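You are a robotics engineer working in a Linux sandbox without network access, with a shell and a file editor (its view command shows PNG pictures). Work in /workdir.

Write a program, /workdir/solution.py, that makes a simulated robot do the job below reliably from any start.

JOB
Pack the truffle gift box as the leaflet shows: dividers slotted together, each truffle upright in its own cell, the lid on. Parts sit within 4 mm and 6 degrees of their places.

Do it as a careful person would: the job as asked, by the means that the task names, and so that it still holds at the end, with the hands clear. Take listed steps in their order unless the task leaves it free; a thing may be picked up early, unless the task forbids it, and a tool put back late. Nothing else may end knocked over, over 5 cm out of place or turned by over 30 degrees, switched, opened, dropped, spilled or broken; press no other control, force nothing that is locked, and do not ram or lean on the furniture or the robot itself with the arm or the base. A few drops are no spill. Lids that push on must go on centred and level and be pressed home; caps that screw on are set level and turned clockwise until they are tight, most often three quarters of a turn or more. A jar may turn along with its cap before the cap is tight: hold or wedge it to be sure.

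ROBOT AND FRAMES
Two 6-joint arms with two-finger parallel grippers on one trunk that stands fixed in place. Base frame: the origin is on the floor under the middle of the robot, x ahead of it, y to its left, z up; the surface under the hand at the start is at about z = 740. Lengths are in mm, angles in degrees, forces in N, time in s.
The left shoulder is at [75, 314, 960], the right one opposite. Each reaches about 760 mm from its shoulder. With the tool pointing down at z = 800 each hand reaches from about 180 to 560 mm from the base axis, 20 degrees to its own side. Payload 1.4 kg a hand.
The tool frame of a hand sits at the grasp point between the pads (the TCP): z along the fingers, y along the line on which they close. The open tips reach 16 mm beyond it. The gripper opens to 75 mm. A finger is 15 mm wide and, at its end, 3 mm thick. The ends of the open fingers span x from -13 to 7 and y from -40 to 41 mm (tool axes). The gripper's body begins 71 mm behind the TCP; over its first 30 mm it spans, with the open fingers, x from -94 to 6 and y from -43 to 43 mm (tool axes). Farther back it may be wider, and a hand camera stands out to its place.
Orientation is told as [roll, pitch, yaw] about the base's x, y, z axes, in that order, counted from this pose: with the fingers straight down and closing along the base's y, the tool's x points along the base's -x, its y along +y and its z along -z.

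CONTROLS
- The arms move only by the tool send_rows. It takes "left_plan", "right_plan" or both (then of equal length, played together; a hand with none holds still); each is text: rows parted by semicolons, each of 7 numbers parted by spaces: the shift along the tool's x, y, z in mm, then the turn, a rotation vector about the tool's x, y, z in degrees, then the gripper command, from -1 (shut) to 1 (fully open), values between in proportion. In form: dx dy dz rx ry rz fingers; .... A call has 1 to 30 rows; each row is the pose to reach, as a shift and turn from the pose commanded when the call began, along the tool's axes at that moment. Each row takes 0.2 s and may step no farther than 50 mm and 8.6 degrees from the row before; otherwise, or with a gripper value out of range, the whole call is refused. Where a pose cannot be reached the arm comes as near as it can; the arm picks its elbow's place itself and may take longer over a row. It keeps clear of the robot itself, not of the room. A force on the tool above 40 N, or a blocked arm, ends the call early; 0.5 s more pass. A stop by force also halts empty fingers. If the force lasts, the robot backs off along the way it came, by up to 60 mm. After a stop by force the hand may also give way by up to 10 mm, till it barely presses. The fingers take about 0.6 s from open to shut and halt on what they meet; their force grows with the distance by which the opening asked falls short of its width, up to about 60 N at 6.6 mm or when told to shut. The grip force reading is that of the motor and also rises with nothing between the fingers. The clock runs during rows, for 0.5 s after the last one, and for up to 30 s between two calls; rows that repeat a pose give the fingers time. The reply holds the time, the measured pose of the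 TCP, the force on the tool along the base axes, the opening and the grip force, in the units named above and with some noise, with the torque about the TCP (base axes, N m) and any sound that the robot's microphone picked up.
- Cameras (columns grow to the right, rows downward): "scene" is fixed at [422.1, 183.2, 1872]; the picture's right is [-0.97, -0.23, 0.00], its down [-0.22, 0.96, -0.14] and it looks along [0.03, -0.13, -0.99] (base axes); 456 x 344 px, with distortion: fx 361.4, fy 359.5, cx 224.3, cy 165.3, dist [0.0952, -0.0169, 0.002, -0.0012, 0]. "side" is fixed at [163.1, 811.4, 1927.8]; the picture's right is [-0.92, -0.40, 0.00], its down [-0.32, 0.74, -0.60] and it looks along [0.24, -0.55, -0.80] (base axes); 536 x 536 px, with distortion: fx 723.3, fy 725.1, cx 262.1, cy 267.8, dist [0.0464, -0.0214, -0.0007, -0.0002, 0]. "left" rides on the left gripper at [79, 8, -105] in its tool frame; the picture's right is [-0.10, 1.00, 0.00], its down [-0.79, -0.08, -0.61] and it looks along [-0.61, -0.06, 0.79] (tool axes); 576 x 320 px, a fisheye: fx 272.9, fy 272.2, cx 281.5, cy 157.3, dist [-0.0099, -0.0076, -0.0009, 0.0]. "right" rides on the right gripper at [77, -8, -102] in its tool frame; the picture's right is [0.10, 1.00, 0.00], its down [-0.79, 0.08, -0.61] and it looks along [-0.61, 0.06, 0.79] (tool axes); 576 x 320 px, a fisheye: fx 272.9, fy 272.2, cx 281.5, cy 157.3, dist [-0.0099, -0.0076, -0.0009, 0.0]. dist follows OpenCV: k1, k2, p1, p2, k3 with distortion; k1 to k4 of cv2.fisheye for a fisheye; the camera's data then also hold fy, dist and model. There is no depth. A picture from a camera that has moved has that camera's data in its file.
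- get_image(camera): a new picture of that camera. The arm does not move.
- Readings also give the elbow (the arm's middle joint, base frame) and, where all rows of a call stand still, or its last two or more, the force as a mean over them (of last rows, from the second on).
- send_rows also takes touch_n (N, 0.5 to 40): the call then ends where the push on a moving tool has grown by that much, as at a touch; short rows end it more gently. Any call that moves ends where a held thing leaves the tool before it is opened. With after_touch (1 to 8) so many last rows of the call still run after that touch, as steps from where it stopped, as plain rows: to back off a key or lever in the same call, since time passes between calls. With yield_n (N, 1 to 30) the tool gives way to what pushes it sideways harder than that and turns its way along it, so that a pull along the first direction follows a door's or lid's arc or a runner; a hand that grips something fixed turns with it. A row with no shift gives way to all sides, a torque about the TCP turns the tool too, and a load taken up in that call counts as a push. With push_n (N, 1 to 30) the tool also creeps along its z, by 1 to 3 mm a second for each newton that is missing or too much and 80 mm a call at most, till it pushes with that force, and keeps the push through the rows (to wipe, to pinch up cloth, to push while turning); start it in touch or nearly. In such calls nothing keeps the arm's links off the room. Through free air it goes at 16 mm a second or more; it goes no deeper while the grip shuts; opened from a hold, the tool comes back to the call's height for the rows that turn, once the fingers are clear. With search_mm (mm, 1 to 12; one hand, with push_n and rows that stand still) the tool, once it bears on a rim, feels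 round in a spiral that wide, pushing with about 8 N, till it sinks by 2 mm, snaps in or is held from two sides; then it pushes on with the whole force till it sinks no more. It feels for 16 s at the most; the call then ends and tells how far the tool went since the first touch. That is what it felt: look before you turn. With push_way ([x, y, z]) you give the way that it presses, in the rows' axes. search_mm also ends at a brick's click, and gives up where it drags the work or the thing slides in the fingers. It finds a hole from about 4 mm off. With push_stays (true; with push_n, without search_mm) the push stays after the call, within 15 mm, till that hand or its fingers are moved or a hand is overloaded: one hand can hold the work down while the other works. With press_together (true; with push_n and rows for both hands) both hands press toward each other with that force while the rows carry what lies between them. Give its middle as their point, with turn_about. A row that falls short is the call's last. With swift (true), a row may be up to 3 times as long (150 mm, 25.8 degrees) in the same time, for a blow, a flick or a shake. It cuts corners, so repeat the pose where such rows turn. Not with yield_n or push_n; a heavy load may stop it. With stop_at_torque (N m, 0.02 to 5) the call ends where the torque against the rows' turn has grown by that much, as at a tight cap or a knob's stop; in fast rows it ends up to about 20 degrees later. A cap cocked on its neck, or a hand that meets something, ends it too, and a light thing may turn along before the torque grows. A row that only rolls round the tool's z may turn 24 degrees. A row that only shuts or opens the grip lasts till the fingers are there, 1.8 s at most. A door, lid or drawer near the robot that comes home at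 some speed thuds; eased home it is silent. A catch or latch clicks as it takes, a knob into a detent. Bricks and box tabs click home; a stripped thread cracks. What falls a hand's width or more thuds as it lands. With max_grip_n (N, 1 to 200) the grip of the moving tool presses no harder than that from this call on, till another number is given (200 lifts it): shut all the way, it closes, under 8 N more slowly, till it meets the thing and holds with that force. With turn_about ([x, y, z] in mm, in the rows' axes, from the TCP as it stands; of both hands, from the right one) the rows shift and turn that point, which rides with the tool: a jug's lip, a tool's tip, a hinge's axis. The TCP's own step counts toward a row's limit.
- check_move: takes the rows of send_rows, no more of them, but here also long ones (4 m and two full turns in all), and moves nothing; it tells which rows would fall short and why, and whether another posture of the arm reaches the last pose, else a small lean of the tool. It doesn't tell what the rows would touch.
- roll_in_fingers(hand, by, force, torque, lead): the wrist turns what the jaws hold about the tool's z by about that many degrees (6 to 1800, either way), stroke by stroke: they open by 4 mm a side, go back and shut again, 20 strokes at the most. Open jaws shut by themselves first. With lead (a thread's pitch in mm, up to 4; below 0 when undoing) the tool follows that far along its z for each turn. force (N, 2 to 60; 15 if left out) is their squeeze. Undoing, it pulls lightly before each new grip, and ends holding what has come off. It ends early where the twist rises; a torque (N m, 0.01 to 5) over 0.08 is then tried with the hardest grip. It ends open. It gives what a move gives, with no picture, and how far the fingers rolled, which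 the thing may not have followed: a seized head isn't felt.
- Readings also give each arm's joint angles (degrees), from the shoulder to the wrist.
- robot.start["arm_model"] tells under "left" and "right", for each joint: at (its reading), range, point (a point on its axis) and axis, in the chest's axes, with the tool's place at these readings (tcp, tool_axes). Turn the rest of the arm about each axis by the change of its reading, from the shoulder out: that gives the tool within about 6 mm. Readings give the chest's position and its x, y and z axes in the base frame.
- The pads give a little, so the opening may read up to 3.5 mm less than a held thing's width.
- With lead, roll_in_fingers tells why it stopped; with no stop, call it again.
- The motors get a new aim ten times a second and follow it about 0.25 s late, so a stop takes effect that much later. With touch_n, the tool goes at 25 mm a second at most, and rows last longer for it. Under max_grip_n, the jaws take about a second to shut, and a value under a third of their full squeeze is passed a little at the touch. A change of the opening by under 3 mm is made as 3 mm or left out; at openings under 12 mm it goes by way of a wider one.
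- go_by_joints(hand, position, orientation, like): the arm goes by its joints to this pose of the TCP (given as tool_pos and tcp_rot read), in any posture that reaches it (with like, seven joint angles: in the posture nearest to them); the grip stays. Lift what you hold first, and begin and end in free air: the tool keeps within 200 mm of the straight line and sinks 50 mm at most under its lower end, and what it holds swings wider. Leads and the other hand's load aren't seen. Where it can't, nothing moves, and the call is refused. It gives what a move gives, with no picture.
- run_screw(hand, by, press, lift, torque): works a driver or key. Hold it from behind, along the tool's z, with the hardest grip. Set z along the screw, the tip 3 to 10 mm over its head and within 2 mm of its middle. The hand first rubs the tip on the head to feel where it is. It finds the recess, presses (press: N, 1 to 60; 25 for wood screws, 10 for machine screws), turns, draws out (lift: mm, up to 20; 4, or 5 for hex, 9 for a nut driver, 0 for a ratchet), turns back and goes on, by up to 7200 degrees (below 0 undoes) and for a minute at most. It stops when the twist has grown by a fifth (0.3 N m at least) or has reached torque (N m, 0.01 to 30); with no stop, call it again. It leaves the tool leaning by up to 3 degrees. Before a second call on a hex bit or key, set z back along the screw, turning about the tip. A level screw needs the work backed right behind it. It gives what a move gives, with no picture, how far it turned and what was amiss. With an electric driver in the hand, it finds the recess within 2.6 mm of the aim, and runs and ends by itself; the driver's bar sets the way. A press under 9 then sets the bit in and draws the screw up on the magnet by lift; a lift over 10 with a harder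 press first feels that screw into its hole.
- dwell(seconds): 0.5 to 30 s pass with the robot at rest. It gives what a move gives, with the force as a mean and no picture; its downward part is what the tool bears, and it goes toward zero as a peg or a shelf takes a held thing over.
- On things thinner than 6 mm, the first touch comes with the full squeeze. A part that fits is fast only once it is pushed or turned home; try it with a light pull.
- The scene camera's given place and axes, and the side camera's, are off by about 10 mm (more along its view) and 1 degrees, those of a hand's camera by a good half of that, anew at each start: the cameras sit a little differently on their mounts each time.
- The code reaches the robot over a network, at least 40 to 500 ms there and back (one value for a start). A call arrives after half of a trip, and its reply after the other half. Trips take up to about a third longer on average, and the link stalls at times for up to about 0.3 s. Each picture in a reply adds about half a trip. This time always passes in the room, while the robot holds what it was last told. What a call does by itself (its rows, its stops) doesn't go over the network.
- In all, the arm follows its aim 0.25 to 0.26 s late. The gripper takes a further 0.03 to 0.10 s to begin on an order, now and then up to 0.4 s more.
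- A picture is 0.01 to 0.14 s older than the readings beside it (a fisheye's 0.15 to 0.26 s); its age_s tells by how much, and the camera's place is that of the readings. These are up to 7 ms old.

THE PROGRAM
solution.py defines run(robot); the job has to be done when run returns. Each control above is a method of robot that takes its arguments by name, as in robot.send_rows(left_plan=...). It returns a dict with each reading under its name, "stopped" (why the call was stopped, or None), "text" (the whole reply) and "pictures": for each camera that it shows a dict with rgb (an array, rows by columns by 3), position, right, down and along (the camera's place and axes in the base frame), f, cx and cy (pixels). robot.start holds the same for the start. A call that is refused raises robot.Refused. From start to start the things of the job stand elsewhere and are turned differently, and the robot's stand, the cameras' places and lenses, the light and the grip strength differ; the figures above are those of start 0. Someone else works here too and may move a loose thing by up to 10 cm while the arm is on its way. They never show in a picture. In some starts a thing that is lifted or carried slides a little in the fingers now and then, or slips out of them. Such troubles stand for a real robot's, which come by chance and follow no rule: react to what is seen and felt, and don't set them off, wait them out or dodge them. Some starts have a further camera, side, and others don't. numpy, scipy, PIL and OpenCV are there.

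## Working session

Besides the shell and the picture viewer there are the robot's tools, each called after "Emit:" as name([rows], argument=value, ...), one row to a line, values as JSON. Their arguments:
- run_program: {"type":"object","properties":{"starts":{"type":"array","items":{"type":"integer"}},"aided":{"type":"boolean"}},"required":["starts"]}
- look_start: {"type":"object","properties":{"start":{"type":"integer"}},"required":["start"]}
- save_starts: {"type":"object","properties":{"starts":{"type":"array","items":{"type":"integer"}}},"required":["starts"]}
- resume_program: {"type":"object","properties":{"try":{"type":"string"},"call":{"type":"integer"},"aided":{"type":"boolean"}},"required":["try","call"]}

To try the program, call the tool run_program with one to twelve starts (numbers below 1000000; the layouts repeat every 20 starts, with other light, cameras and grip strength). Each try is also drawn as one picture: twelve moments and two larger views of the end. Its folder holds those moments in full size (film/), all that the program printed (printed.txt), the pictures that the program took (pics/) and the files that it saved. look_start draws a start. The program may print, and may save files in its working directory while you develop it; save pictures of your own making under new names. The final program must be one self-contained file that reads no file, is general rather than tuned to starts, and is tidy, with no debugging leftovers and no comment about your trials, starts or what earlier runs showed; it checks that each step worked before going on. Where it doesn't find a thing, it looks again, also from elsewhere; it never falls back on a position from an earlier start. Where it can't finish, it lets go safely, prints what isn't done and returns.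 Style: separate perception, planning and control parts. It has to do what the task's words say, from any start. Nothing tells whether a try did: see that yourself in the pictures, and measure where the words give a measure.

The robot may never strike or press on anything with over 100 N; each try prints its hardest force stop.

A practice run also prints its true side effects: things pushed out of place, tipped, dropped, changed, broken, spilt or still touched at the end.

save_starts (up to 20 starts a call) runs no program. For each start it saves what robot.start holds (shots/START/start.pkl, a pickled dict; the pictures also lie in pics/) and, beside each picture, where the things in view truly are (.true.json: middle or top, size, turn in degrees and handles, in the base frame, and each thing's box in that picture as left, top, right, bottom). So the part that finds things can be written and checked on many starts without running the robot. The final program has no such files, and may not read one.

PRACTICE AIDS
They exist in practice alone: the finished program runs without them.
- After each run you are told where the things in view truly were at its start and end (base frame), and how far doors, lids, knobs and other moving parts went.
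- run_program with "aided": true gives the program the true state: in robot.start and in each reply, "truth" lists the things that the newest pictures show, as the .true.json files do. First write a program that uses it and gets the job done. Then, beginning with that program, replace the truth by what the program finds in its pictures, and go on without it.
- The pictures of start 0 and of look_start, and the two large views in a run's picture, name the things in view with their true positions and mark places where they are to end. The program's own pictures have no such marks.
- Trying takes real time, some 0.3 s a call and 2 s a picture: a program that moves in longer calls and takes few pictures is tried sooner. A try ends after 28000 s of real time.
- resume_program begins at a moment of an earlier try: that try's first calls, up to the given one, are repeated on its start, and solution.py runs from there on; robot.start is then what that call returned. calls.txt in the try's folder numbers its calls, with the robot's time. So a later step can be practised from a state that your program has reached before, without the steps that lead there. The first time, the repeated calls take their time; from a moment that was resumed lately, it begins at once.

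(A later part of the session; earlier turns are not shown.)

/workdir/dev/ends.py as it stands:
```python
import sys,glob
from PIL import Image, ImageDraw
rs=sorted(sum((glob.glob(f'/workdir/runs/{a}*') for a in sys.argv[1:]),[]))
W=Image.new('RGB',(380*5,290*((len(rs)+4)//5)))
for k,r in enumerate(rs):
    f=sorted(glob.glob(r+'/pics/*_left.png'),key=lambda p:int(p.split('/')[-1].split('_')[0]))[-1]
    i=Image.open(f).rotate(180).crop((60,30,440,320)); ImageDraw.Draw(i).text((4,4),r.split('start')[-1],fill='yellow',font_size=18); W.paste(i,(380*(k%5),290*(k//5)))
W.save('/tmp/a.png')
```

Emit:
run_program(starts=[7000,7001,7002,7003,7004,7005,7006,7007,7008,7009])

```text
start 7000: the program ran to its end; ended at 924 s after 631 calls; force stops 0; side effects: none; picture: runs/080_start7000/film.png
truly, at the start (base frame, mm): gift box middle [569.0, -40.0, 759.0], turned -92.0 degrees; long divider middle [658.0, 350.0, 759.0], turned -90.0 degrees; long divider middle [698.0, 350.0, 759.0], turned -90.0 degrees; short divider middle [448.0, -275.0, 759.0], turned -90.0 degrees; short divider middle [483.0, -275.0, 759.0], turned -90.0 degrees; short divider middle [518.0, -275.0, 759.0], turned -90.0 degrees; carob truffle middle [468.0, 437.0, 763.0], turned -90.0 degrees; carob truffle middle [468.0, 379.0, 763.0], turned -90.0 degrees; carob truffle middle [468.0, 321.0, 763.0], turned -90.0 degrees; carob truffle middle [468.0, 263.0, 763.0], turned -90.0 degrees; coconut truffle middle [528.0, 437.0, 763.0], turned -90.0 degrees; coconut truffle middle [528.0, 379.0, 763.0], turned -90.0 degrees; coconut truffle middle [528.0, 321.0, 763.0], turned -90.0 degrees; coconut truffle middle [528.0, 263.0, 763.0], turned -90.0 degrees; raspberry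 truffle middle [588.0, 437.0, 763.0], turned -90.0 degrees; raspberry truffle middle [588.0, 379.0, 763.0], turned -90.0 degrees
truly, at the end (base frame, mm): gift box middle [407.0, 22.0, 759.0], turned -88.0 degrees; long divider middle [429.0, 23.0, 756.0], turned -88.0 degrees; long divider middle [387.0, 21.0, 756.0], turned -88.0 degrees; short divider middle [408.0, 21.0, 756.0], turned -178.0 degrees; short divider middle [409.0, -21.0, 756.0], turned -178.0 degrees; short divider middle [406.0, 64.0, 756.0], turned -177.0 degrees; carob truffle middle [365.0, 83.0, 760.0], turned -113.0 degrees; carob truffle middle [369.0, -43.0, 760.0], turned -102.0 degrees; carob truffle middle [446.0, 87.0, 760.0], turned -90.0 degrees; carob truffle middle [451.0, -40.0, 760.0], turned -80.0 degrees; coconut truffle middle [365.0, 42.0, 760.0], turned -108.0 degrees; coconut truffle middle [450.0, 3.0, 760.0], turned -101.0 degrees; coconut truffle middle [405.0, 85.0, 760.0], turned 179.0 degrees; coconut truffle middle [409.0, -42.0, 760.0], turned -171.0 degrees; raspberry truffle middle [367.0, -1.0, 760.0], turned -105.0 degrees; raspberry truffle middle [449.0, 45.0, 760.0], turned -98.0 degrees

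start 7001: the program ran to its end; ended at 931 s after 614 calls; force stops 0; side effects: none; picture: runs/080_start7001/film.png
truly, at the start (base frame, mm): gift box middle [564.0, -2.0, 759.0], turned -119.0 degrees; long divider middle [658.0, 350.0, 759.0], turned -90.0 degrees; long divider middle [698.0, 350.0, 759.0], turned -90.0 degrees; short divider middle [448.0, -275.0, 759.0], turned -90.0 degrees; short divider middle [483.0, -275.0, 759.0], turned -90.0 degrees; short divider middle [518.0, -275.0, 759.0], turned -90.0 degrees; carob truffle middle [468.0, 437.0, 763.0], turned -90.0 degrees; carob truffle middle [468.0, 379.0, 763.0], turned -90.0 degrees; carob truffle middle [468.0, 321.0, 763.0], turned -90.0 degrees; carob truffle middle [468.0, 263.0, 763.0], turned -90.0 degrees; coconut truffle middle [528.0, 437.0, 763.0], turned -90.0 degrees; coconut truffle middle [528.0, 379.0, 763.0], turned -90.0 degrees; coconut truffle middle [528.0, 321.0, 763.0], turned -90.0 degrees; coconut truffle middle [528.0, 263.0, 763.0], turned -90.0 degrees; raspberry truffle middle [588.0, 437.0, 763.0], turned -90.0 degrees; raspberry truffle middle [588.0, 379.0, 763.0], turned -90.0 degrees
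truly, at the end (base frame, mm): gift box middle [406.0, 11.0, 759.0], turned -89.0 degrees; long divider middle [385.0, 10.0, 756.0], turned -89.0 degrees; long divider middle [427.0, 11.0, 756.0], turned -89.0 degrees; short divider middle [407.0, 11.0, 756.0], turned -179.0 degrees; short divider middle [406.0, 53.0, 756.0], turned -179.0 degrees; short divider middle [407.0, -32.0, 756.0], turned -178.0 degrees; carob truffle middle [449.0, -51.0, 760.0], turned -120.0 degrees; carob truffle middle [448.0, 75.0, 760.0], turned -109.0 degrees; carob truffle middle [366.0, -52.0, 760.0], turned -98.0 degrees; carob truffle middle [365.0, 74.0, 760.0], turned -86.0 degrees; coconut truffle middle [450.0, -9.0, 760.0], turned -115.0 degrees; coconut truffle middle [365.0, 31.0, 760.0], turned -106.0 degrees; coconut truffle middle [407.0, -53.0, 760.0], turned 173.0 degrees; coconut truffle middle [406.0, 73.0, 760.0], turned -176.0 degrees; raspberry truffle middle [448.0, 33.0, 760.0], turned -111.0 degrees; raspberry truffle middle [365.0, -11.0, 760.0], turned -104.0 degrees

start 7002: the program ran to its end; ended at 1291 s after 843 calls; force stops 0; side effects: none; picture: runs/080_start7002/film.png
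truly, at the start (base frame, mm): gift box middle [565.0, 20.0, 759.0], turned -83.0 degrees; long divider middle [658.0, 350.0, 759.0], turned -90.0 degrees; long divider middle [698.0, 350.0, 759.0], turned -90.0 degrees; short divider middle [448.0, -275.0, 759.0], turned -90.0 degrees; short divider middle [483.0, -275.0, 759.0], turned -90.0 degrees; short divider middle [518.0, -275.0, 759.0], turned -90.0 degrees; carob truffle middle [468.0, 437.0, 763.0], turned -90.0 degrees; carob truffle middle [468.0, 379.0, 763.0], turned -90.0 degrees; carob truffle middle [468.0, 321.0, 763.0], turned -90.0 degrees; carob truffle middle [468.0, 263.0, 763.0], turned -90.0 degrees; coconut truffle middle [528.0, 437.0, 763.0], turned -90.0 degrees; coconut truffle middle [528.0, 379.0, 763.0], turned -90.0 degrees; coconut truffle middle [528.0, 321.0, 763.0], turned -90.0 degrees; coconut truffle middle [528.0, 263.0, 763.0], turned -90.0 degrees; raspberry truffle middle [588.0, 437.0, 763.0], turned -90.0 degrees; raspberry truffle middle [588.0, 379.0, 763.0], turned -90.0 degrees
truly, at the end (base frame, mm): gift box middle [408.0, 13.0, 759.0], turned -91.0 degrees; long divider middle [429.0, 12.0, 756.0], turned -91.0 degrees; long divider middle [387.0, 13.0, 756.0], turned -91.0 degrees; short divider middle [408.0, 12.0, 756.0], turned 179.0 degrees; short divider middle [407.0, -30.0, 756.0], turned 179.0 degrees; short divider middle [409.0, 55.0, 756.0], turned 179.0 degrees; carob truffle middle [369.0, 74.0, 760.0], turned -122.0 degrees; carob truffle middle [364.0, -50.0, 760.0], turned -111.0 degrees; carob truffle middle [450.0, 74.0, 760.0], turned -100.0 degrees; carob truffle middle [448.0, -53.0, 760.0], turned -82.0 degrees; coconut truffle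 middle [367.0, 32.0, 760.0], turned -114.0 degrees; coconut truffle middle [448.0, -10.0, 760.0], turned -106.0 degrees; coconut truffle middle [409.0, 74.0, 760.0], turned 174.0 degrees; coconut truffle middle [405.0, -52.0, 760.0], turned -175.0 degrees; raspberry truffle middle [365.0, -8.0, 760.0], turned -112.0 degrees; raspberry truffle middle [452.0, 33.0, 760.0], turned -106.0 degrees
Trouble (place a raspberry truffle): the left arm was stopped: stopped in row 15 (left hand): the held thing left the tool; the commanded pose is now the measured one
Truffles have shifted under the lid.

start 7003: the program ran to its end; ended at 934 s after 624 calls; force stops 0; side effects: none; picture: runs/080_start7003/film.png
truly, at the start (base frame, mm): gift box middle [548.0, 41.0, 759.0], turned -105.0 degrees; long divider middle [658.0, 350.0, 759.0], turned -90.0 degrees; long divider middle [698.0, 350.0, 759.0], turned -90.0 degrees; short divider middle [448.0, -275.0, 759.0], turned -90.0 degrees; short divider middle [483.0, -275.0, 759.0], turned -90.0 degrees; short divider middle [518.0, -275.0, 759.0], turned -90.0 degrees; carob truffle middle [468.0, 437.0, 763.0], turned -90.0 degrees; carob truffle middle [468.0, 379.0, 763.0], turned -90.0 degrees; carob truffle middle [468.0, 321.0, 763.0], turned -90.0 degrees; carob truffle middle [468.0, 263.0, 763.0], turned -90.0 degrees; coconut truffle middle [528.0, 437.0, 763.0], turned -90.0 degrees; coconut truffle middle [528.0, 379.0, 763.0], turned -90.0 degrees; coconut truffle middle [528.0, 321.0, 763.0], turned -90.0 degrees; coconut truffle middle [528.0, 263.0, 763.0], turned -90.0 degrees; raspberry truffle middle [588.0, 437.0, 763.0], turned -90.0 degrees; raspberry truffle middle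 [588.0, 379.0, 763.0], turned -90.0 degrees
truly, at the end (base frame, mm): gift box middle [409.0, 14.0, 759.0], turned -88.0 degrees; long divider middle [388.0, 14.0, 756.0], turned -88.0 degrees; long divider middle [429.0, 15.0, 756.0], turned -88.0 degrees; short divider middle [409.0, 14.0, 756.0], turned -179.0 degrees; short divider middle [407.0, 56.0, 756.0], turned -178.0 degrees; short divider middle [410.0, -28.0, 756.0], turned -178.0 degrees; carob truffle middle [454.0, -47.0, 760.0], turned -122.0 degrees; carob truffle middle [450.0, 78.0, 760.0], turned -108.0 degrees; carob truffle middle [370.0, -50.0, 760.0], turned -95.0 degrees; carob truffle middle [367.0, 77.0, 760.0], turned -85.0 degrees; coconut truffle middle [453.0, -6.0, 760.0], turned -114.0 degrees; coconut truffle middle [367.0, 34.0, 760.0], turned -104.0 degrees; coconut truffle middle [411.0, -50.0, 760.0], turned 175.0 degrees; coconut truffle middle [407.0, 76.0, 760.0], turned -174.0 degrees; raspberry truffle middle [451.0, 37.0, 760.0], turned -109.0 degrees; raspberry truffle middle [367.0, -8.0, 760.0], turned -104.0 degrees

start 7004: the program ran to its end; ended at 1106 s after 644 calls; force stops 0; side effects: none; picture: runs/080_start7004/film.png
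truly, at the start (base frame, mm): gift box middle [569.0, 76.0, 759.0], turned -87.0 degrees; long divider middle [658.0, 350.0, 759.0], turned -90.0 degrees; long divider middle [698.0, 350.0, 759.0], turned -90.0 degrees; short divider middle [448.0, -275.0, 759.0], turned -90.0 degrees; short divider middle [483.0, -275.0, 759.0], turned -90.0 degrees; short divider middle [518.0, -275.0, 759.0], turned -90.0 degrees; carob truffle middle [468.0, 437.0, 763.0], turned -90.0 degrees; carob truffle middle [468.0, 379.0, 763.0], turned -90.0 degrees; carob truffle middle [468.0, 321.0, 763.0], turned -90.0 degrees; carob truffle middle [468.0, 263.0, 763.0], turned -90.0 degrees; coconut truffle middle [528.0, 437.0, 763.0], turned -90.0 degrees; coconut truffle middle [528.0, 379.0, 763.0], turned -90.0 degrees; coconut truffle middle [528.0, 321.0, 763.0], turned -90.0 degrees; coconut truffle middle [528.0, 263.0, 763.0], turned -90.0 degrees; raspberry truffle middle [588.0, 437.0, 763.0], turned -90.0 degrees; raspberry truffle middle [588.0, 379.0, 763.0], turned -90.0 degrees
truly, at the end (base frame, mm): gift box middle [418.0, 18.0, 759.0], turned -86.0 degrees; long divider middle [440.0, 19.0, 756.0], turned -87.0 degrees; long divider middle [398.0, 17.0, 756.0], turned -86.0 degrees; short divider middle [419.0, 18.0, 756.0], turned -178.0 degrees; short divider middle [421.0, -25.0, 756.0], turned -177.0 degrees; short divider middle [416.0, 61.0, 756.0], turned -176.0 degrees; carob truffle middle [374.0, 79.0, 760.0], turned -115.0 degrees; carob truffle middle [382.0, -47.0, 760.0], turned -103.0 degrees; carob truffle middle [456.0, 85.0, 760.0], turned -92.0 degrees; carob truffle middle [465.0, -42.0, 760.0], turned -81.0 degrees; coconut truffle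 middle [376.0, 37.0, 760.0], turned -110.0 degrees; coconut truffle middle [462.0, 1.0, 760.0], turned -102.0 degrees; coconut truffle middle [415.0, 80.0, 760.0], turned 178.0 degrees; coconut truffle middle [423.0, -45.0, 760.0], turned -172.0 degrees; raspberry truffle middle [378.0, -5.0, 760.0], turned -107.0 degrees; raspberry truffle middle [459.0, 42.0, 760.0], turned -101.0 degrees

start 7005: the program ran to its end; ended at 919 s after 619 calls; force stops 0; side effects: none; picture: runs/080_start7005/film.png
truly, at the start (base frame, mm): gift box middle [584.0, 2.0, 759.0], turned -65.0 degrees; long divider middle [649.0, 358.0, 759.0], turned -90.0 degrees; long divider middle [689.0, 358.0, 759.0], turned -90.0 degrees; short divider middle [448.0, -275.0, 759.0], turned -90.0 degrees; short divider middle [483.0, -275.0, 759.0], turned -90.0 degrees; short divider middle [518.0, -275.0, 759.0], turned -90.0 degrees; carob truffle middle [459.0, 446.0, 763.0], turned -90.0 degrees; carob truffle middle [459.0, 388.0, 763.0], turned -90.0 degrees; carob truffle middle [458.0, 330.0, 763.0], turned -90.0 degrees; carob truffle middle [458.0, 272.0, 763.0], turned -90.0 degrees; coconut truffle middle [519.0, 445.0, 763.0], turned -90.0 degrees; coconut truffle middle [519.0, 387.0, 763.0], turned -90.0 degrees; coconut truffle middle [518.0, 329.0, 763.0], turned -90.0 degrees; coconut truffle middle [518.0, 271.0, 763.0], turned -90.0 degrees; raspberry truffle middle [579.0, 445.0, 763.0], turned -90.0 degrees; raspberry truffle middle [579.0, 387.0, 763.0], turned -90.0 degrees
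truly, at the end (base frame, mm): gift box middle [407.0, 14.0, 759.0], turned -90.0 degrees; long divider middle [428.0, 13.0, 756.0], turned -90.0 degrees; long divider middle [385.0, 13.0, 756.0], turned -90.0 degrees; short divider middle [406.0, 14.0, 756.0], turned -180.0 degrees; short divider middle [406.0, -29.0, 756.0], turned -179.0 degrees; short divider middle [406.0, 56.0, 756.0], turned -179.0 degrees; carob truffle middle [365.0, 77.0, 760.0], turned -121.0 degrees; carob truffle middle [366.0, -48.0, 760.0], turned -106.0 degrees; carob truffle middle [447.0, 78.0, 760.0], turned -99.0 degrees; carob truffle middle [451.0, -49.0, 760.0], turned -86.0 degrees; coconut truffle middle [365.0, 35.0, 760.0], turned -116.0 degrees; coconut truffle middle [448.0, -8.0, 760.0], turned -107.0 degrees; coconut truffle middle [407.0, 75.0, 760.0], turned 172.0 degrees; coconut truffle middle [407.0, -50.0, 760.0], turned -177.0 degrees; raspberry truffle middle [364.0, -7.0, 760.0], turned -112.0 degrees; raspberry truffle middle [447.0, 36.0, 760.0], turned -105.0 degrees

start 7006: the program ran to its end; ended at 1004 s after 653 calls; force stops 0; side effects: none; picture: runs/080_start7006/film.png
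truly, at the start (base frame, mm): gift box middle [566.0, -10.0, 759.0], turned -113.0 degrees; long divider middle [658.0, 350.0, 759.0], turned -90.0 degrees; long divider middle [698.0, 350.0, 759.0], turned -90.0 degrees; short divider middle [448.0, -275.0, 759.0], turned -90.0 degrees; short divider middle [483.0, -275.0, 759.0], turned -90.0 degrees; short divider middle [518.0, -275.0, 759.0], turned -90.0 degrees; carob truffle middle [468.0, 437.0, 763.0], turned -90.0 degrees; carob truffle middle [468.0, 379.0, 763.0], turned -90.0 degrees; carob truffle middle [468.0, 321.0, 763.0], turned -90.0 degrees; carob truffle middle [468.0, 263.0, 763.0], turned -90.0 degrees; coconut truffle middle [528.0, 437.0, 763.0], turned -90.0 degrees; coconut truffle middle [528.0, 379.0, 763.0], turned -90.0 degrees; coconut truffle middle [528.0, 321.0, 763.0], turned -90.0 degrees; coconut truffle middle [528.0, 263.0, 763.0], turned -90.0 degrees; raspberry truffle middle [588.0, 437.0, 763.0], turned -90.0 degrees; raspberry truffle middle [588.0, 379.0, 763.0], turned -90.0 degrees
truly, at the end (base frame, mm): gift box middle [407.0, 9.0, 759.0], turned -87.0 degrees; long divider middle [386.0, 8.0, 756.0], turned -87.0 degrees; long divider middle [428.0, 11.0, 756.0], turned -87.0 degrees; short divider middle [408.0, 9.0, 756.0], turned -176.0 degrees; short divider middle [405.0, 51.0, 756.0], turned -176.0 degrees; short divider middle [409.0, -33.0, 756.0], turned -175.0 degrees; carob truffle middle [453.0, -51.0, 760.0], turned -121.0 degrees; carob truffle middle [446.0, 74.0, 760.0], turned -109.0 degrees; carob truffle middle [370.0, -56.0, 760.0], turned -97.0 degrees; carob truffle middle [362.0, 70.0, 760.0], turned -87.0 degrees; coconut truffle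 middle [451.0, -9.0, 760.0], turned -110.0 degrees; coconut truffle middle [366.0, 28.0, 760.0], turned -105.0 degrees; coconut truffle middle [411.0, -53.0, 760.0], turned 174.0 degrees; coconut truffle middle [404.0, 71.0, 760.0], turned -175.0 degrees; raspberry truffle middle [448.0, 33.0, 760.0], turned -109.0 degrees; raspberry truffle middle [367.0, -14.0, 760.0], turned -102.0 degrees
Trouble (place a long divider): the left hand came down on something

start 7007: the program ran to its end; ended at 1130 s after 643 calls; force stops 0; side effects: none; picture: runs/080_start7007/film.png
truly, at the start (base frame, mm): gift box middle [568.0, -18.0, 759.0], turned -79.0 degrees; long divider middle [658.0, 350.0, 759.0], turned -90.0 degrees; long divider middle [698.0, 350.0, 759.0], turned -90.0 degrees; short divider middle [448.0, -275.0, 759.0], turned -90.0 degrees; short divider middle [483.0, -275.0, 759.0], turned -90.0 degrees; short divider middle [518.0, -275.0, 759.0], turned -90.0 degrees; carob truffle middle [468.0, 437.0, 763.0], turned -90.0 degrees; carob truffle middle [468.0, 379.0, 763.0], turned -90.0 degrees; carob truffle middle [468.0, 321.0, 763.0], turned -90.0 degrees; carob truffle middle [468.0, 263.0, 763.0], turned -90.0 degrees; coconut truffle middle [528.0, 437.0, 763.0], turned -90.0 degrees; coconut truffle middle [528.0, 379.0, 763.0], turned -90.0 degrees; coconut truffle middle [528.0, 321.0, 763.0], turned -90.0 degrees; coconut truffle middle [528.0, 263.0, 763.0], turned -90.0 degrees; raspberry truffle middle [588.0, 437.0, 763.0], turned -90.0 degrees; raspberry truffle middle [588.0, 379.0, 763.0], turned -90.0 degrees
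truly, at the end (base frame, mm): gift box middle [410.0, 15.0, 759.0], turned -88.0 degrees; long divider middle [431.0, 16.0, 756.0], turned -88.0 degrees; long divider middle [389.0, 14.0, 756.0], turned -88.0 degrees; short divider middle [411.0, 15.0, 756.0], turned -178.0 degrees; short divider middle [412.0, -28.0, 756.0], turned -179.0 degrees; short divider middle [409.0, 58.0, 756.0], turned -178.0 degrees; carob truffle middle [367.0, 77.0, 760.0], turned -115.0 degrees; carob truffle middle [372.0, -51.0, 760.0], turned -105.0 degrees; carob truffle middle [449.0, 81.0, 760.0], turned -95.0 degrees; carob truffle middle [454.0, -46.0, 760.0], turned -83.0 degrees; coconut truffle middle [368.0, 35.0, 760.0], turned -111.0 degrees; coconut truffle middle [452.0, -4.0, 760.0], turned -102.0 degrees; coconut truffle middle [407.0, 77.0, 760.0], turned 175.0 degrees; coconut truffle middle [413.0, -48.0, 760.0], turned -174.0 degrees; raspberry truffle middle [368.0, -7.0, 760.0], turned -107.0 degrees; raspberry truffle middle [451.0, 38.0, 760.0], turned -100.0 degrees

start 7008: the program ran to its end; ended at 1024 s after 691 calls; force stops 0; side effects: none; picture: runs/080_start7008/film.png
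truly, at the start (base frame, mm): gift box middle [546.0, 52.0, 759.0], turned -80.0 degrees; long divider middle [653.0, 345.0, 759.0], turned -92.0 degrees; long divider middle [693.0, 344.0, 759.0], turned -92.0 degrees; short divider middle [448.0, -275.0, 759.0], turned -90.0 degrees; short divider middle [483.0, -275.0, 759.0], turned -90.0 degrees; short divider middle [518.0, -275.0, 759.0], turned -90.0 degrees; carob truffle middle [466.0, 438.0, 763.0], turned -92.0 degrees; carob truffle middle [464.0, 380.0, 763.0], turned -92.0 degrees; carob truffle middle [462.0, 322.0, 763.0], turned -92.0 degrees; carob truffle middle [461.0, 264.0, 763.0], turned -92.0 degrees; coconut truffle middle [526.0, 436.0, 763.0], turned -92.0 degrees; coconut truffle middle [524.0, 378.0, 763.0], turned -92.0 degrees; coconut truffle middle [522.0, 320.0, 763.0], turned -92.0 degrees; coconut truffle middle [521.0, 262.0, 763.0], turned -92.0 degrees; raspberry truffle middle [586.0, 434.0, 763.0], turned -92.0 degrees; raspberry truffle middle [584.0, 376.0, 763.0], turned -92.0 degrees
truly, at the end (base frame, mm): gift box middle [407.0, 20.0, 759.0], turned -91.0 degrees; long divider middle [428.0, 20.0, 756.0], turned -91.0 degrees; long divider middle [386.0, 21.0, 756.0], turned -91.0 degrees; short divider middle [408.0, 20.0, 756.0], turned 178.0 degrees; short divider middle [406.0, -22.0, 756.0], turned 178.0 degrees; short divider middle [408.0, 63.0, 756.0], turned 178.0 degrees; carob truffle middle [369.0, 85.0, 760.0], turned -121.0 degrees; carob truffle middle [365.0, -41.0, 760.0], turned -110.0 degrees; carob truffle middle [451.0, 83.0, 760.0], turned -99.0 degrees; carob truffle middle [449.0, -44.0, 760.0], turned -87.0 degrees; coconut truffle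 middle [366.0, 43.0, 760.0], turned -116.0 degrees; coconut truffle middle [448.0, -1.0, 760.0], turned -107.0 degrees; coconut truffle middle [410.0, 82.0, 760.0], turned 172.0 degrees; coconut truffle middle [405.0, -42.0, 760.0], turned -178.0 degrees; raspberry truffle middle [364.0, 2.0, 760.0], turned -112.0 degrees; raspberry truffle middle [449.0, 41.0, 760.0], turned -105.0 degrees
Trouble (place a short divider): the right arm was stopped: stopped in row 12 (right hand): the held thing left the tool; the commanded pose is now the measured one
Trouble (place a short divider): the right arm was stopped: stopped in row 6 (right hand): the held thing left the tool; the commanded pose is now the measured one

start 7009: the program ran to its end; ended at 975 s after 682 calls; force stops 0; side effects: none; picture: runs/080_start7009/film.png
truly, at the start (base frame, mm): gift box middle [569.0, 27.0, 759.0], turned -61.0 degrees; long divider middle [658.0, 350.0, 759.0], turned -90.0 degrees; long divider middle [698.0, 350.0, 759.0], turned -90.0 degrees; short divider middle [448.0, -275.0, 759.0], turned -90.0 degrees; short divider middle [483.0, -275.0, 759.0], turned -90.0 degrees; short divider middle [518.0, -275.0, 759.0], turned -90.0 degrees; carob truffle middle [468.0, 437.0, 763.0], turned -90.0 degrees; carob truffle middle [468.0, 379.0, 763.0], turned -90.0 degrees; carob truffle middle [468.0, 321.0, 763.0], turned -90.0 degrees; carob truffle middle [468.0, 263.0, 763.0], turned -90.0 degrees; coconut truffle middle [528.0, 437.0, 763.0], turned -90.0 degrees; coconut truffle middle [528.0, 379.0, 763.0], turned -90.0 degrees; coconut truffle middle [528.0, 321.0, 763.0], turned -90.0 degrees; coconut truffle middle [528.0, 263.0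, 763.0], turned -90.0 degrees; raspberry truffle middle [588.0, 437.0, 763.0], turned -90.0 degrees; raspberry truffle middle [588.0, 379.0, 763.0], turned -90.0 degrees
truly, at the end (base frame, mm): gift box middle [398.0, 30.0, 759.0], turned -86.0 degrees; long divider middle [418.0, 32.0, 756.0], turned -86.0 degrees; long divider middle [376.0, 29.0, 756.0], turned -86.0 degrees; short divider middle [398.0, 30.0, 756.0], turned -177.0 degrees; short divider middle [401.0, -12.0, 756.0], turned -175.0 degrees; short divider middle [395.0, 72.0, 756.0], turned -176.0 degrees; carob truffle middle [354.0, 90.0, 760.0], turned -112.0 degrees; carob truffle middle [361.0, -36.0, 760.0], turned -101.0 degrees; carob truffle middle [433.0, 97.0, 760.0], turned -89.0 degrees; carob truffle middle [443.0, -31.0, 760.0], turned -78.0 degrees; coconut truffle middle [355.0, 48.0, 760.0], turned -107.0 degrees; coconut truffle middle [440.0, 12.0, 760.0], turned -99.0 degrees; coconut truffle middle [394.0, 91.0, 760.0], turned -180.0 degrees; coconut truffle middle [402.0, -33.0, 760.0], turned -169.0 degrees; raspberry truffle middle [357.0, 7.0, 760.0], turned -103.0 degrees; raspberry truffle middle [437.0, 55.0, 760.0], turned -97.0 degrees
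```

```bash
cd /workdir && cat dev/endcheck.py | head -40; ls runs/080_start7000 | head; python dev/ends.py 080
```

```text
import sys,glob,pickle,numpy as np
for r in sorted(sum((glob.glob(f'/workdir/runs/{a}*') for a in sys.argv[1:]),[])):
    T=pickle.load(open(r+'/log.pkl','rb'))[-1]['truth']; b=next(t for t in T if 'box' in t['name'])
    P=[t for t in T if 'truffle' in t['name']]
    if any(t['centre'][2]>761 for t in P): continue
    p=np.array([t['centre'][:2] for t in P])-b['centre'][:2]
    def errs(yaw):
        a=np.radians(yaw); q=p@np.array([[np.cos(a),-np.sin(a)],[np.sin(a),np.cos(a)]])
        return np.hypot(q[:,0]-(np.floor(q[:,0]/42)+.5)*42,q[:,1]-np.round(q[:,1]/42)*42)
    print(r[-3:],errs(b['yaw']).round(1),'tilt',max(t['tilt'] for t in T),b['centre'],b['yaw'])
calls.txt
film
film.png
pics
printed.txt
solution.py
```

View /tmp/a.png

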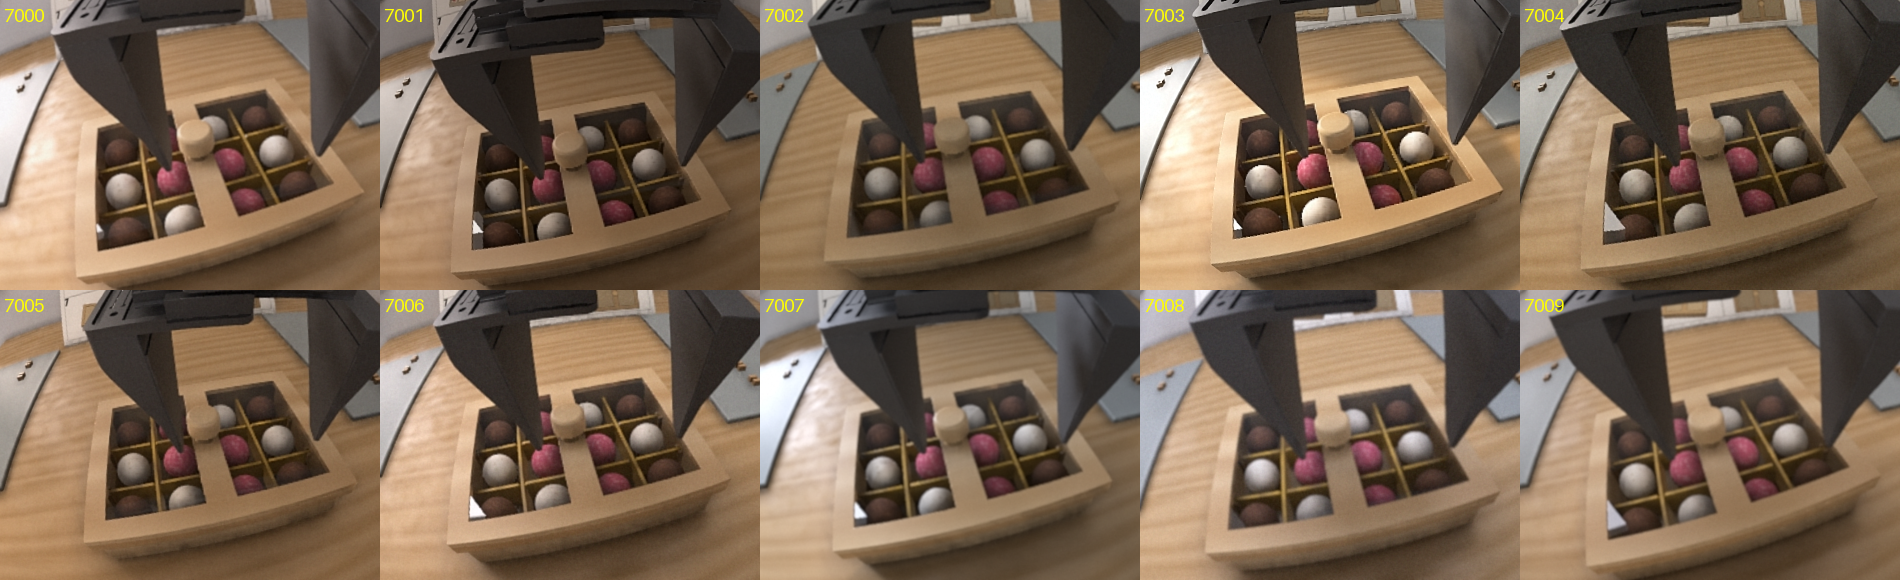

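```bash
cd /workdir && cat > dev/off.py <<'EOF'
import numpy as np,sys
def check(name,box,yaw,cards,truffles):
    box=np.array(box,float); C=np.array(cards,float); P=np.array(truffles,float)-box
    a=np.radians(yaw); R=np.array([[np.cos(a),-np.sin(a)],[np.sin(a),np.cos(a)]])
    q=P@R; e=np.hypot(q[:,0]-(np.floor(q[:,0]/42)+.5)*42,q[:,1]-np.round(q[:,1]/42)*42)
    c=(C[:,:2]-box)@R
    ec=[np.hypot(u,abs(v)-21) for u,v in c[:2]]+[np.hypot(u-np.round(u/42)*42,v) for u,v in c[2:]]
    ang=np.abs((C[:,2]-yaw+45)%90-45)
    print(name,'truffles max %.1f'%e.max(),e.round(1),'cards max %.1f mm %.0f deg'%(max(ec),ang.max()))
EOF
python - <<'EOF'
import sys; sys.path.insert(0,'/workdir/dev')
from off import check
check(7000,(407,22),-88,[(429,23,-88),(387,21,-88),(408,21,-178),(409,-21,-178),(406,64,-177)],[(365,83),(369,-43),(446,87),(451,-40),(365,42),(450,3),(405,85),(409,-42),(367,-1),(449,45)])
check(7001,(406,11),-89,[(385,10,-89),(427,11,-89),(407,11,-179),(406,53,-179),(407,-32,-178)],[(449,-51),(448,75),(366,-52),(365,74),(450,-9),(365,31),(407,-53),(406,73),(448,33),(365,-11)])
check(7002,(408,13),-91,[(429,12,-91),(387,13,-91),(408,12,179),(407,-30,179),(409,55,179)],[(369,74),(364,-50),(450,74),(448,-53),(367,32),(448,-10),(409,74),(405,-52),(365,-8),(452,33)])
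check(7003,(409,14),-88,[(388,14,-88),(429,15,-88),(409,14,-179),(407,56,-178),(410,-28,-178)],[(454,-47),(450,78),(370,-50),(367,77),(453,-6),(367,34),(411,-50),(407,76),(451,37),(367,-8)])
check(7004,(418,18),-86,[(440,19,-87),(398,17,-86),(419,18,-178),(421,-25,-177),(416,61,-176)],[(374,79),(382,-47),(456,85),(465,-42),(376,37),(462,1),(415,80),(423,-45),(378,-5),(459,42)])
check(7005,(407,14),-90,[(428,13,-90),(385,13,-90),(406,14,-180),(406,-29,-179),(406,56,-179)],[(365,77),(366,-48),(447,78),(451,-49),(365,35),(448,-8),(407,75),(407,-50),(364,-7),(447,36)])
check(7006,(407,9),-87,[(386,8,-87),(428,11,-87),(408,9,-176),(405,51,-176),(409,-33,-175)],[(453,-51),(446,74),(370,-56),(362,70),(451,-9),(366,28),(411,-53),(404,71),(448,33),(367,-14)])
check(7007,(410,15),-88,[(431,16,-88),(389,14,-88),(411,15,-178),(412,-28,-179),(409,58,-178)],[(367,77),(372,-51),(449,81),(454,-46),(368,35),(452,-4),(407,77),(413,-48),(368,-7),(451,38)])
check(7008,(407,20),-91,[(428,20,-91),(386,21,-91),(408,20,178),(406,-22,178),(408,63,178)],[(369,85),(365,-41),(451,83),(449,-44),(366,43),(448,-1),(410,82),(405,-42),(364,2),(449,41)])
check(7009,(398,30),-86,[(418,32,-86),(376,29,-86),(398,30,-177),(401,-12,-175),(395,72,-176)],[(354,90),(361,-36),(433,97),(443,-31),(355,48),(440,12),(394,91),(402,-33),(357,7),(437,55)])
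EOF
```

```text
7000 truffles max 2.2 [2.2 1.9 1.  0.5 0.9 0.6 0.2 1.1 1.4 0.9] cards max 1.4 mm 1 deg
7001 truffles max 2.2 [0.3 1.1 1.2 2.2 1.7 1.4 1.  1.5 0.5 0.7] cards max 1.0 mm 1 deg
7002 truffles max 3.3 [3.3 1.2 1.7 2.4 2.8 2.1 2.  2.8 1.  1.7] cards max 1.0 mm 0 deg
7003 truffles max 2.6 [1.  1.3 0.9 2.6 1.4 0.9 1.1 1.  0.9 0.9] cards max 1.0 mm 1 deg
7004 truffles max 2.5 [2.5 1.7 1.3 0.7 1.7 1.2 1.6 0.6 1.  0.6] cards max 1.4 mm 2 deg
7005 truffles max 2.2 [0.  1.4 2.2 2.  0.  1.4 2.  1.  1.  2.2] cards max 1.4 mm 1 deg
7006 truffles max 2.1 [1.  0.4 1.6 0.4 1.2 2.1 1.2 1.  0.8 0.9] cards max 1.0 mm 2 deg
7007 truffles max 2.4 [1.3 2.4 1.8 0.5 0.9 0.9 1.3 0.8 0.9 0.6] cards max 1.2 mm 1 deg
7008 truffles max 3.2 [3.2 1.7 1.2 1.1 1.4 1.  2.1 1.3 2.4 0.8] cards max 1.0 mm 1 deg
7009 truffles max 2.8 [2.3 0.6 2.8 1.7 0.4 1.4 1.9 0.4 1.  1.8] cards max 1.1 mm 1 deg
```

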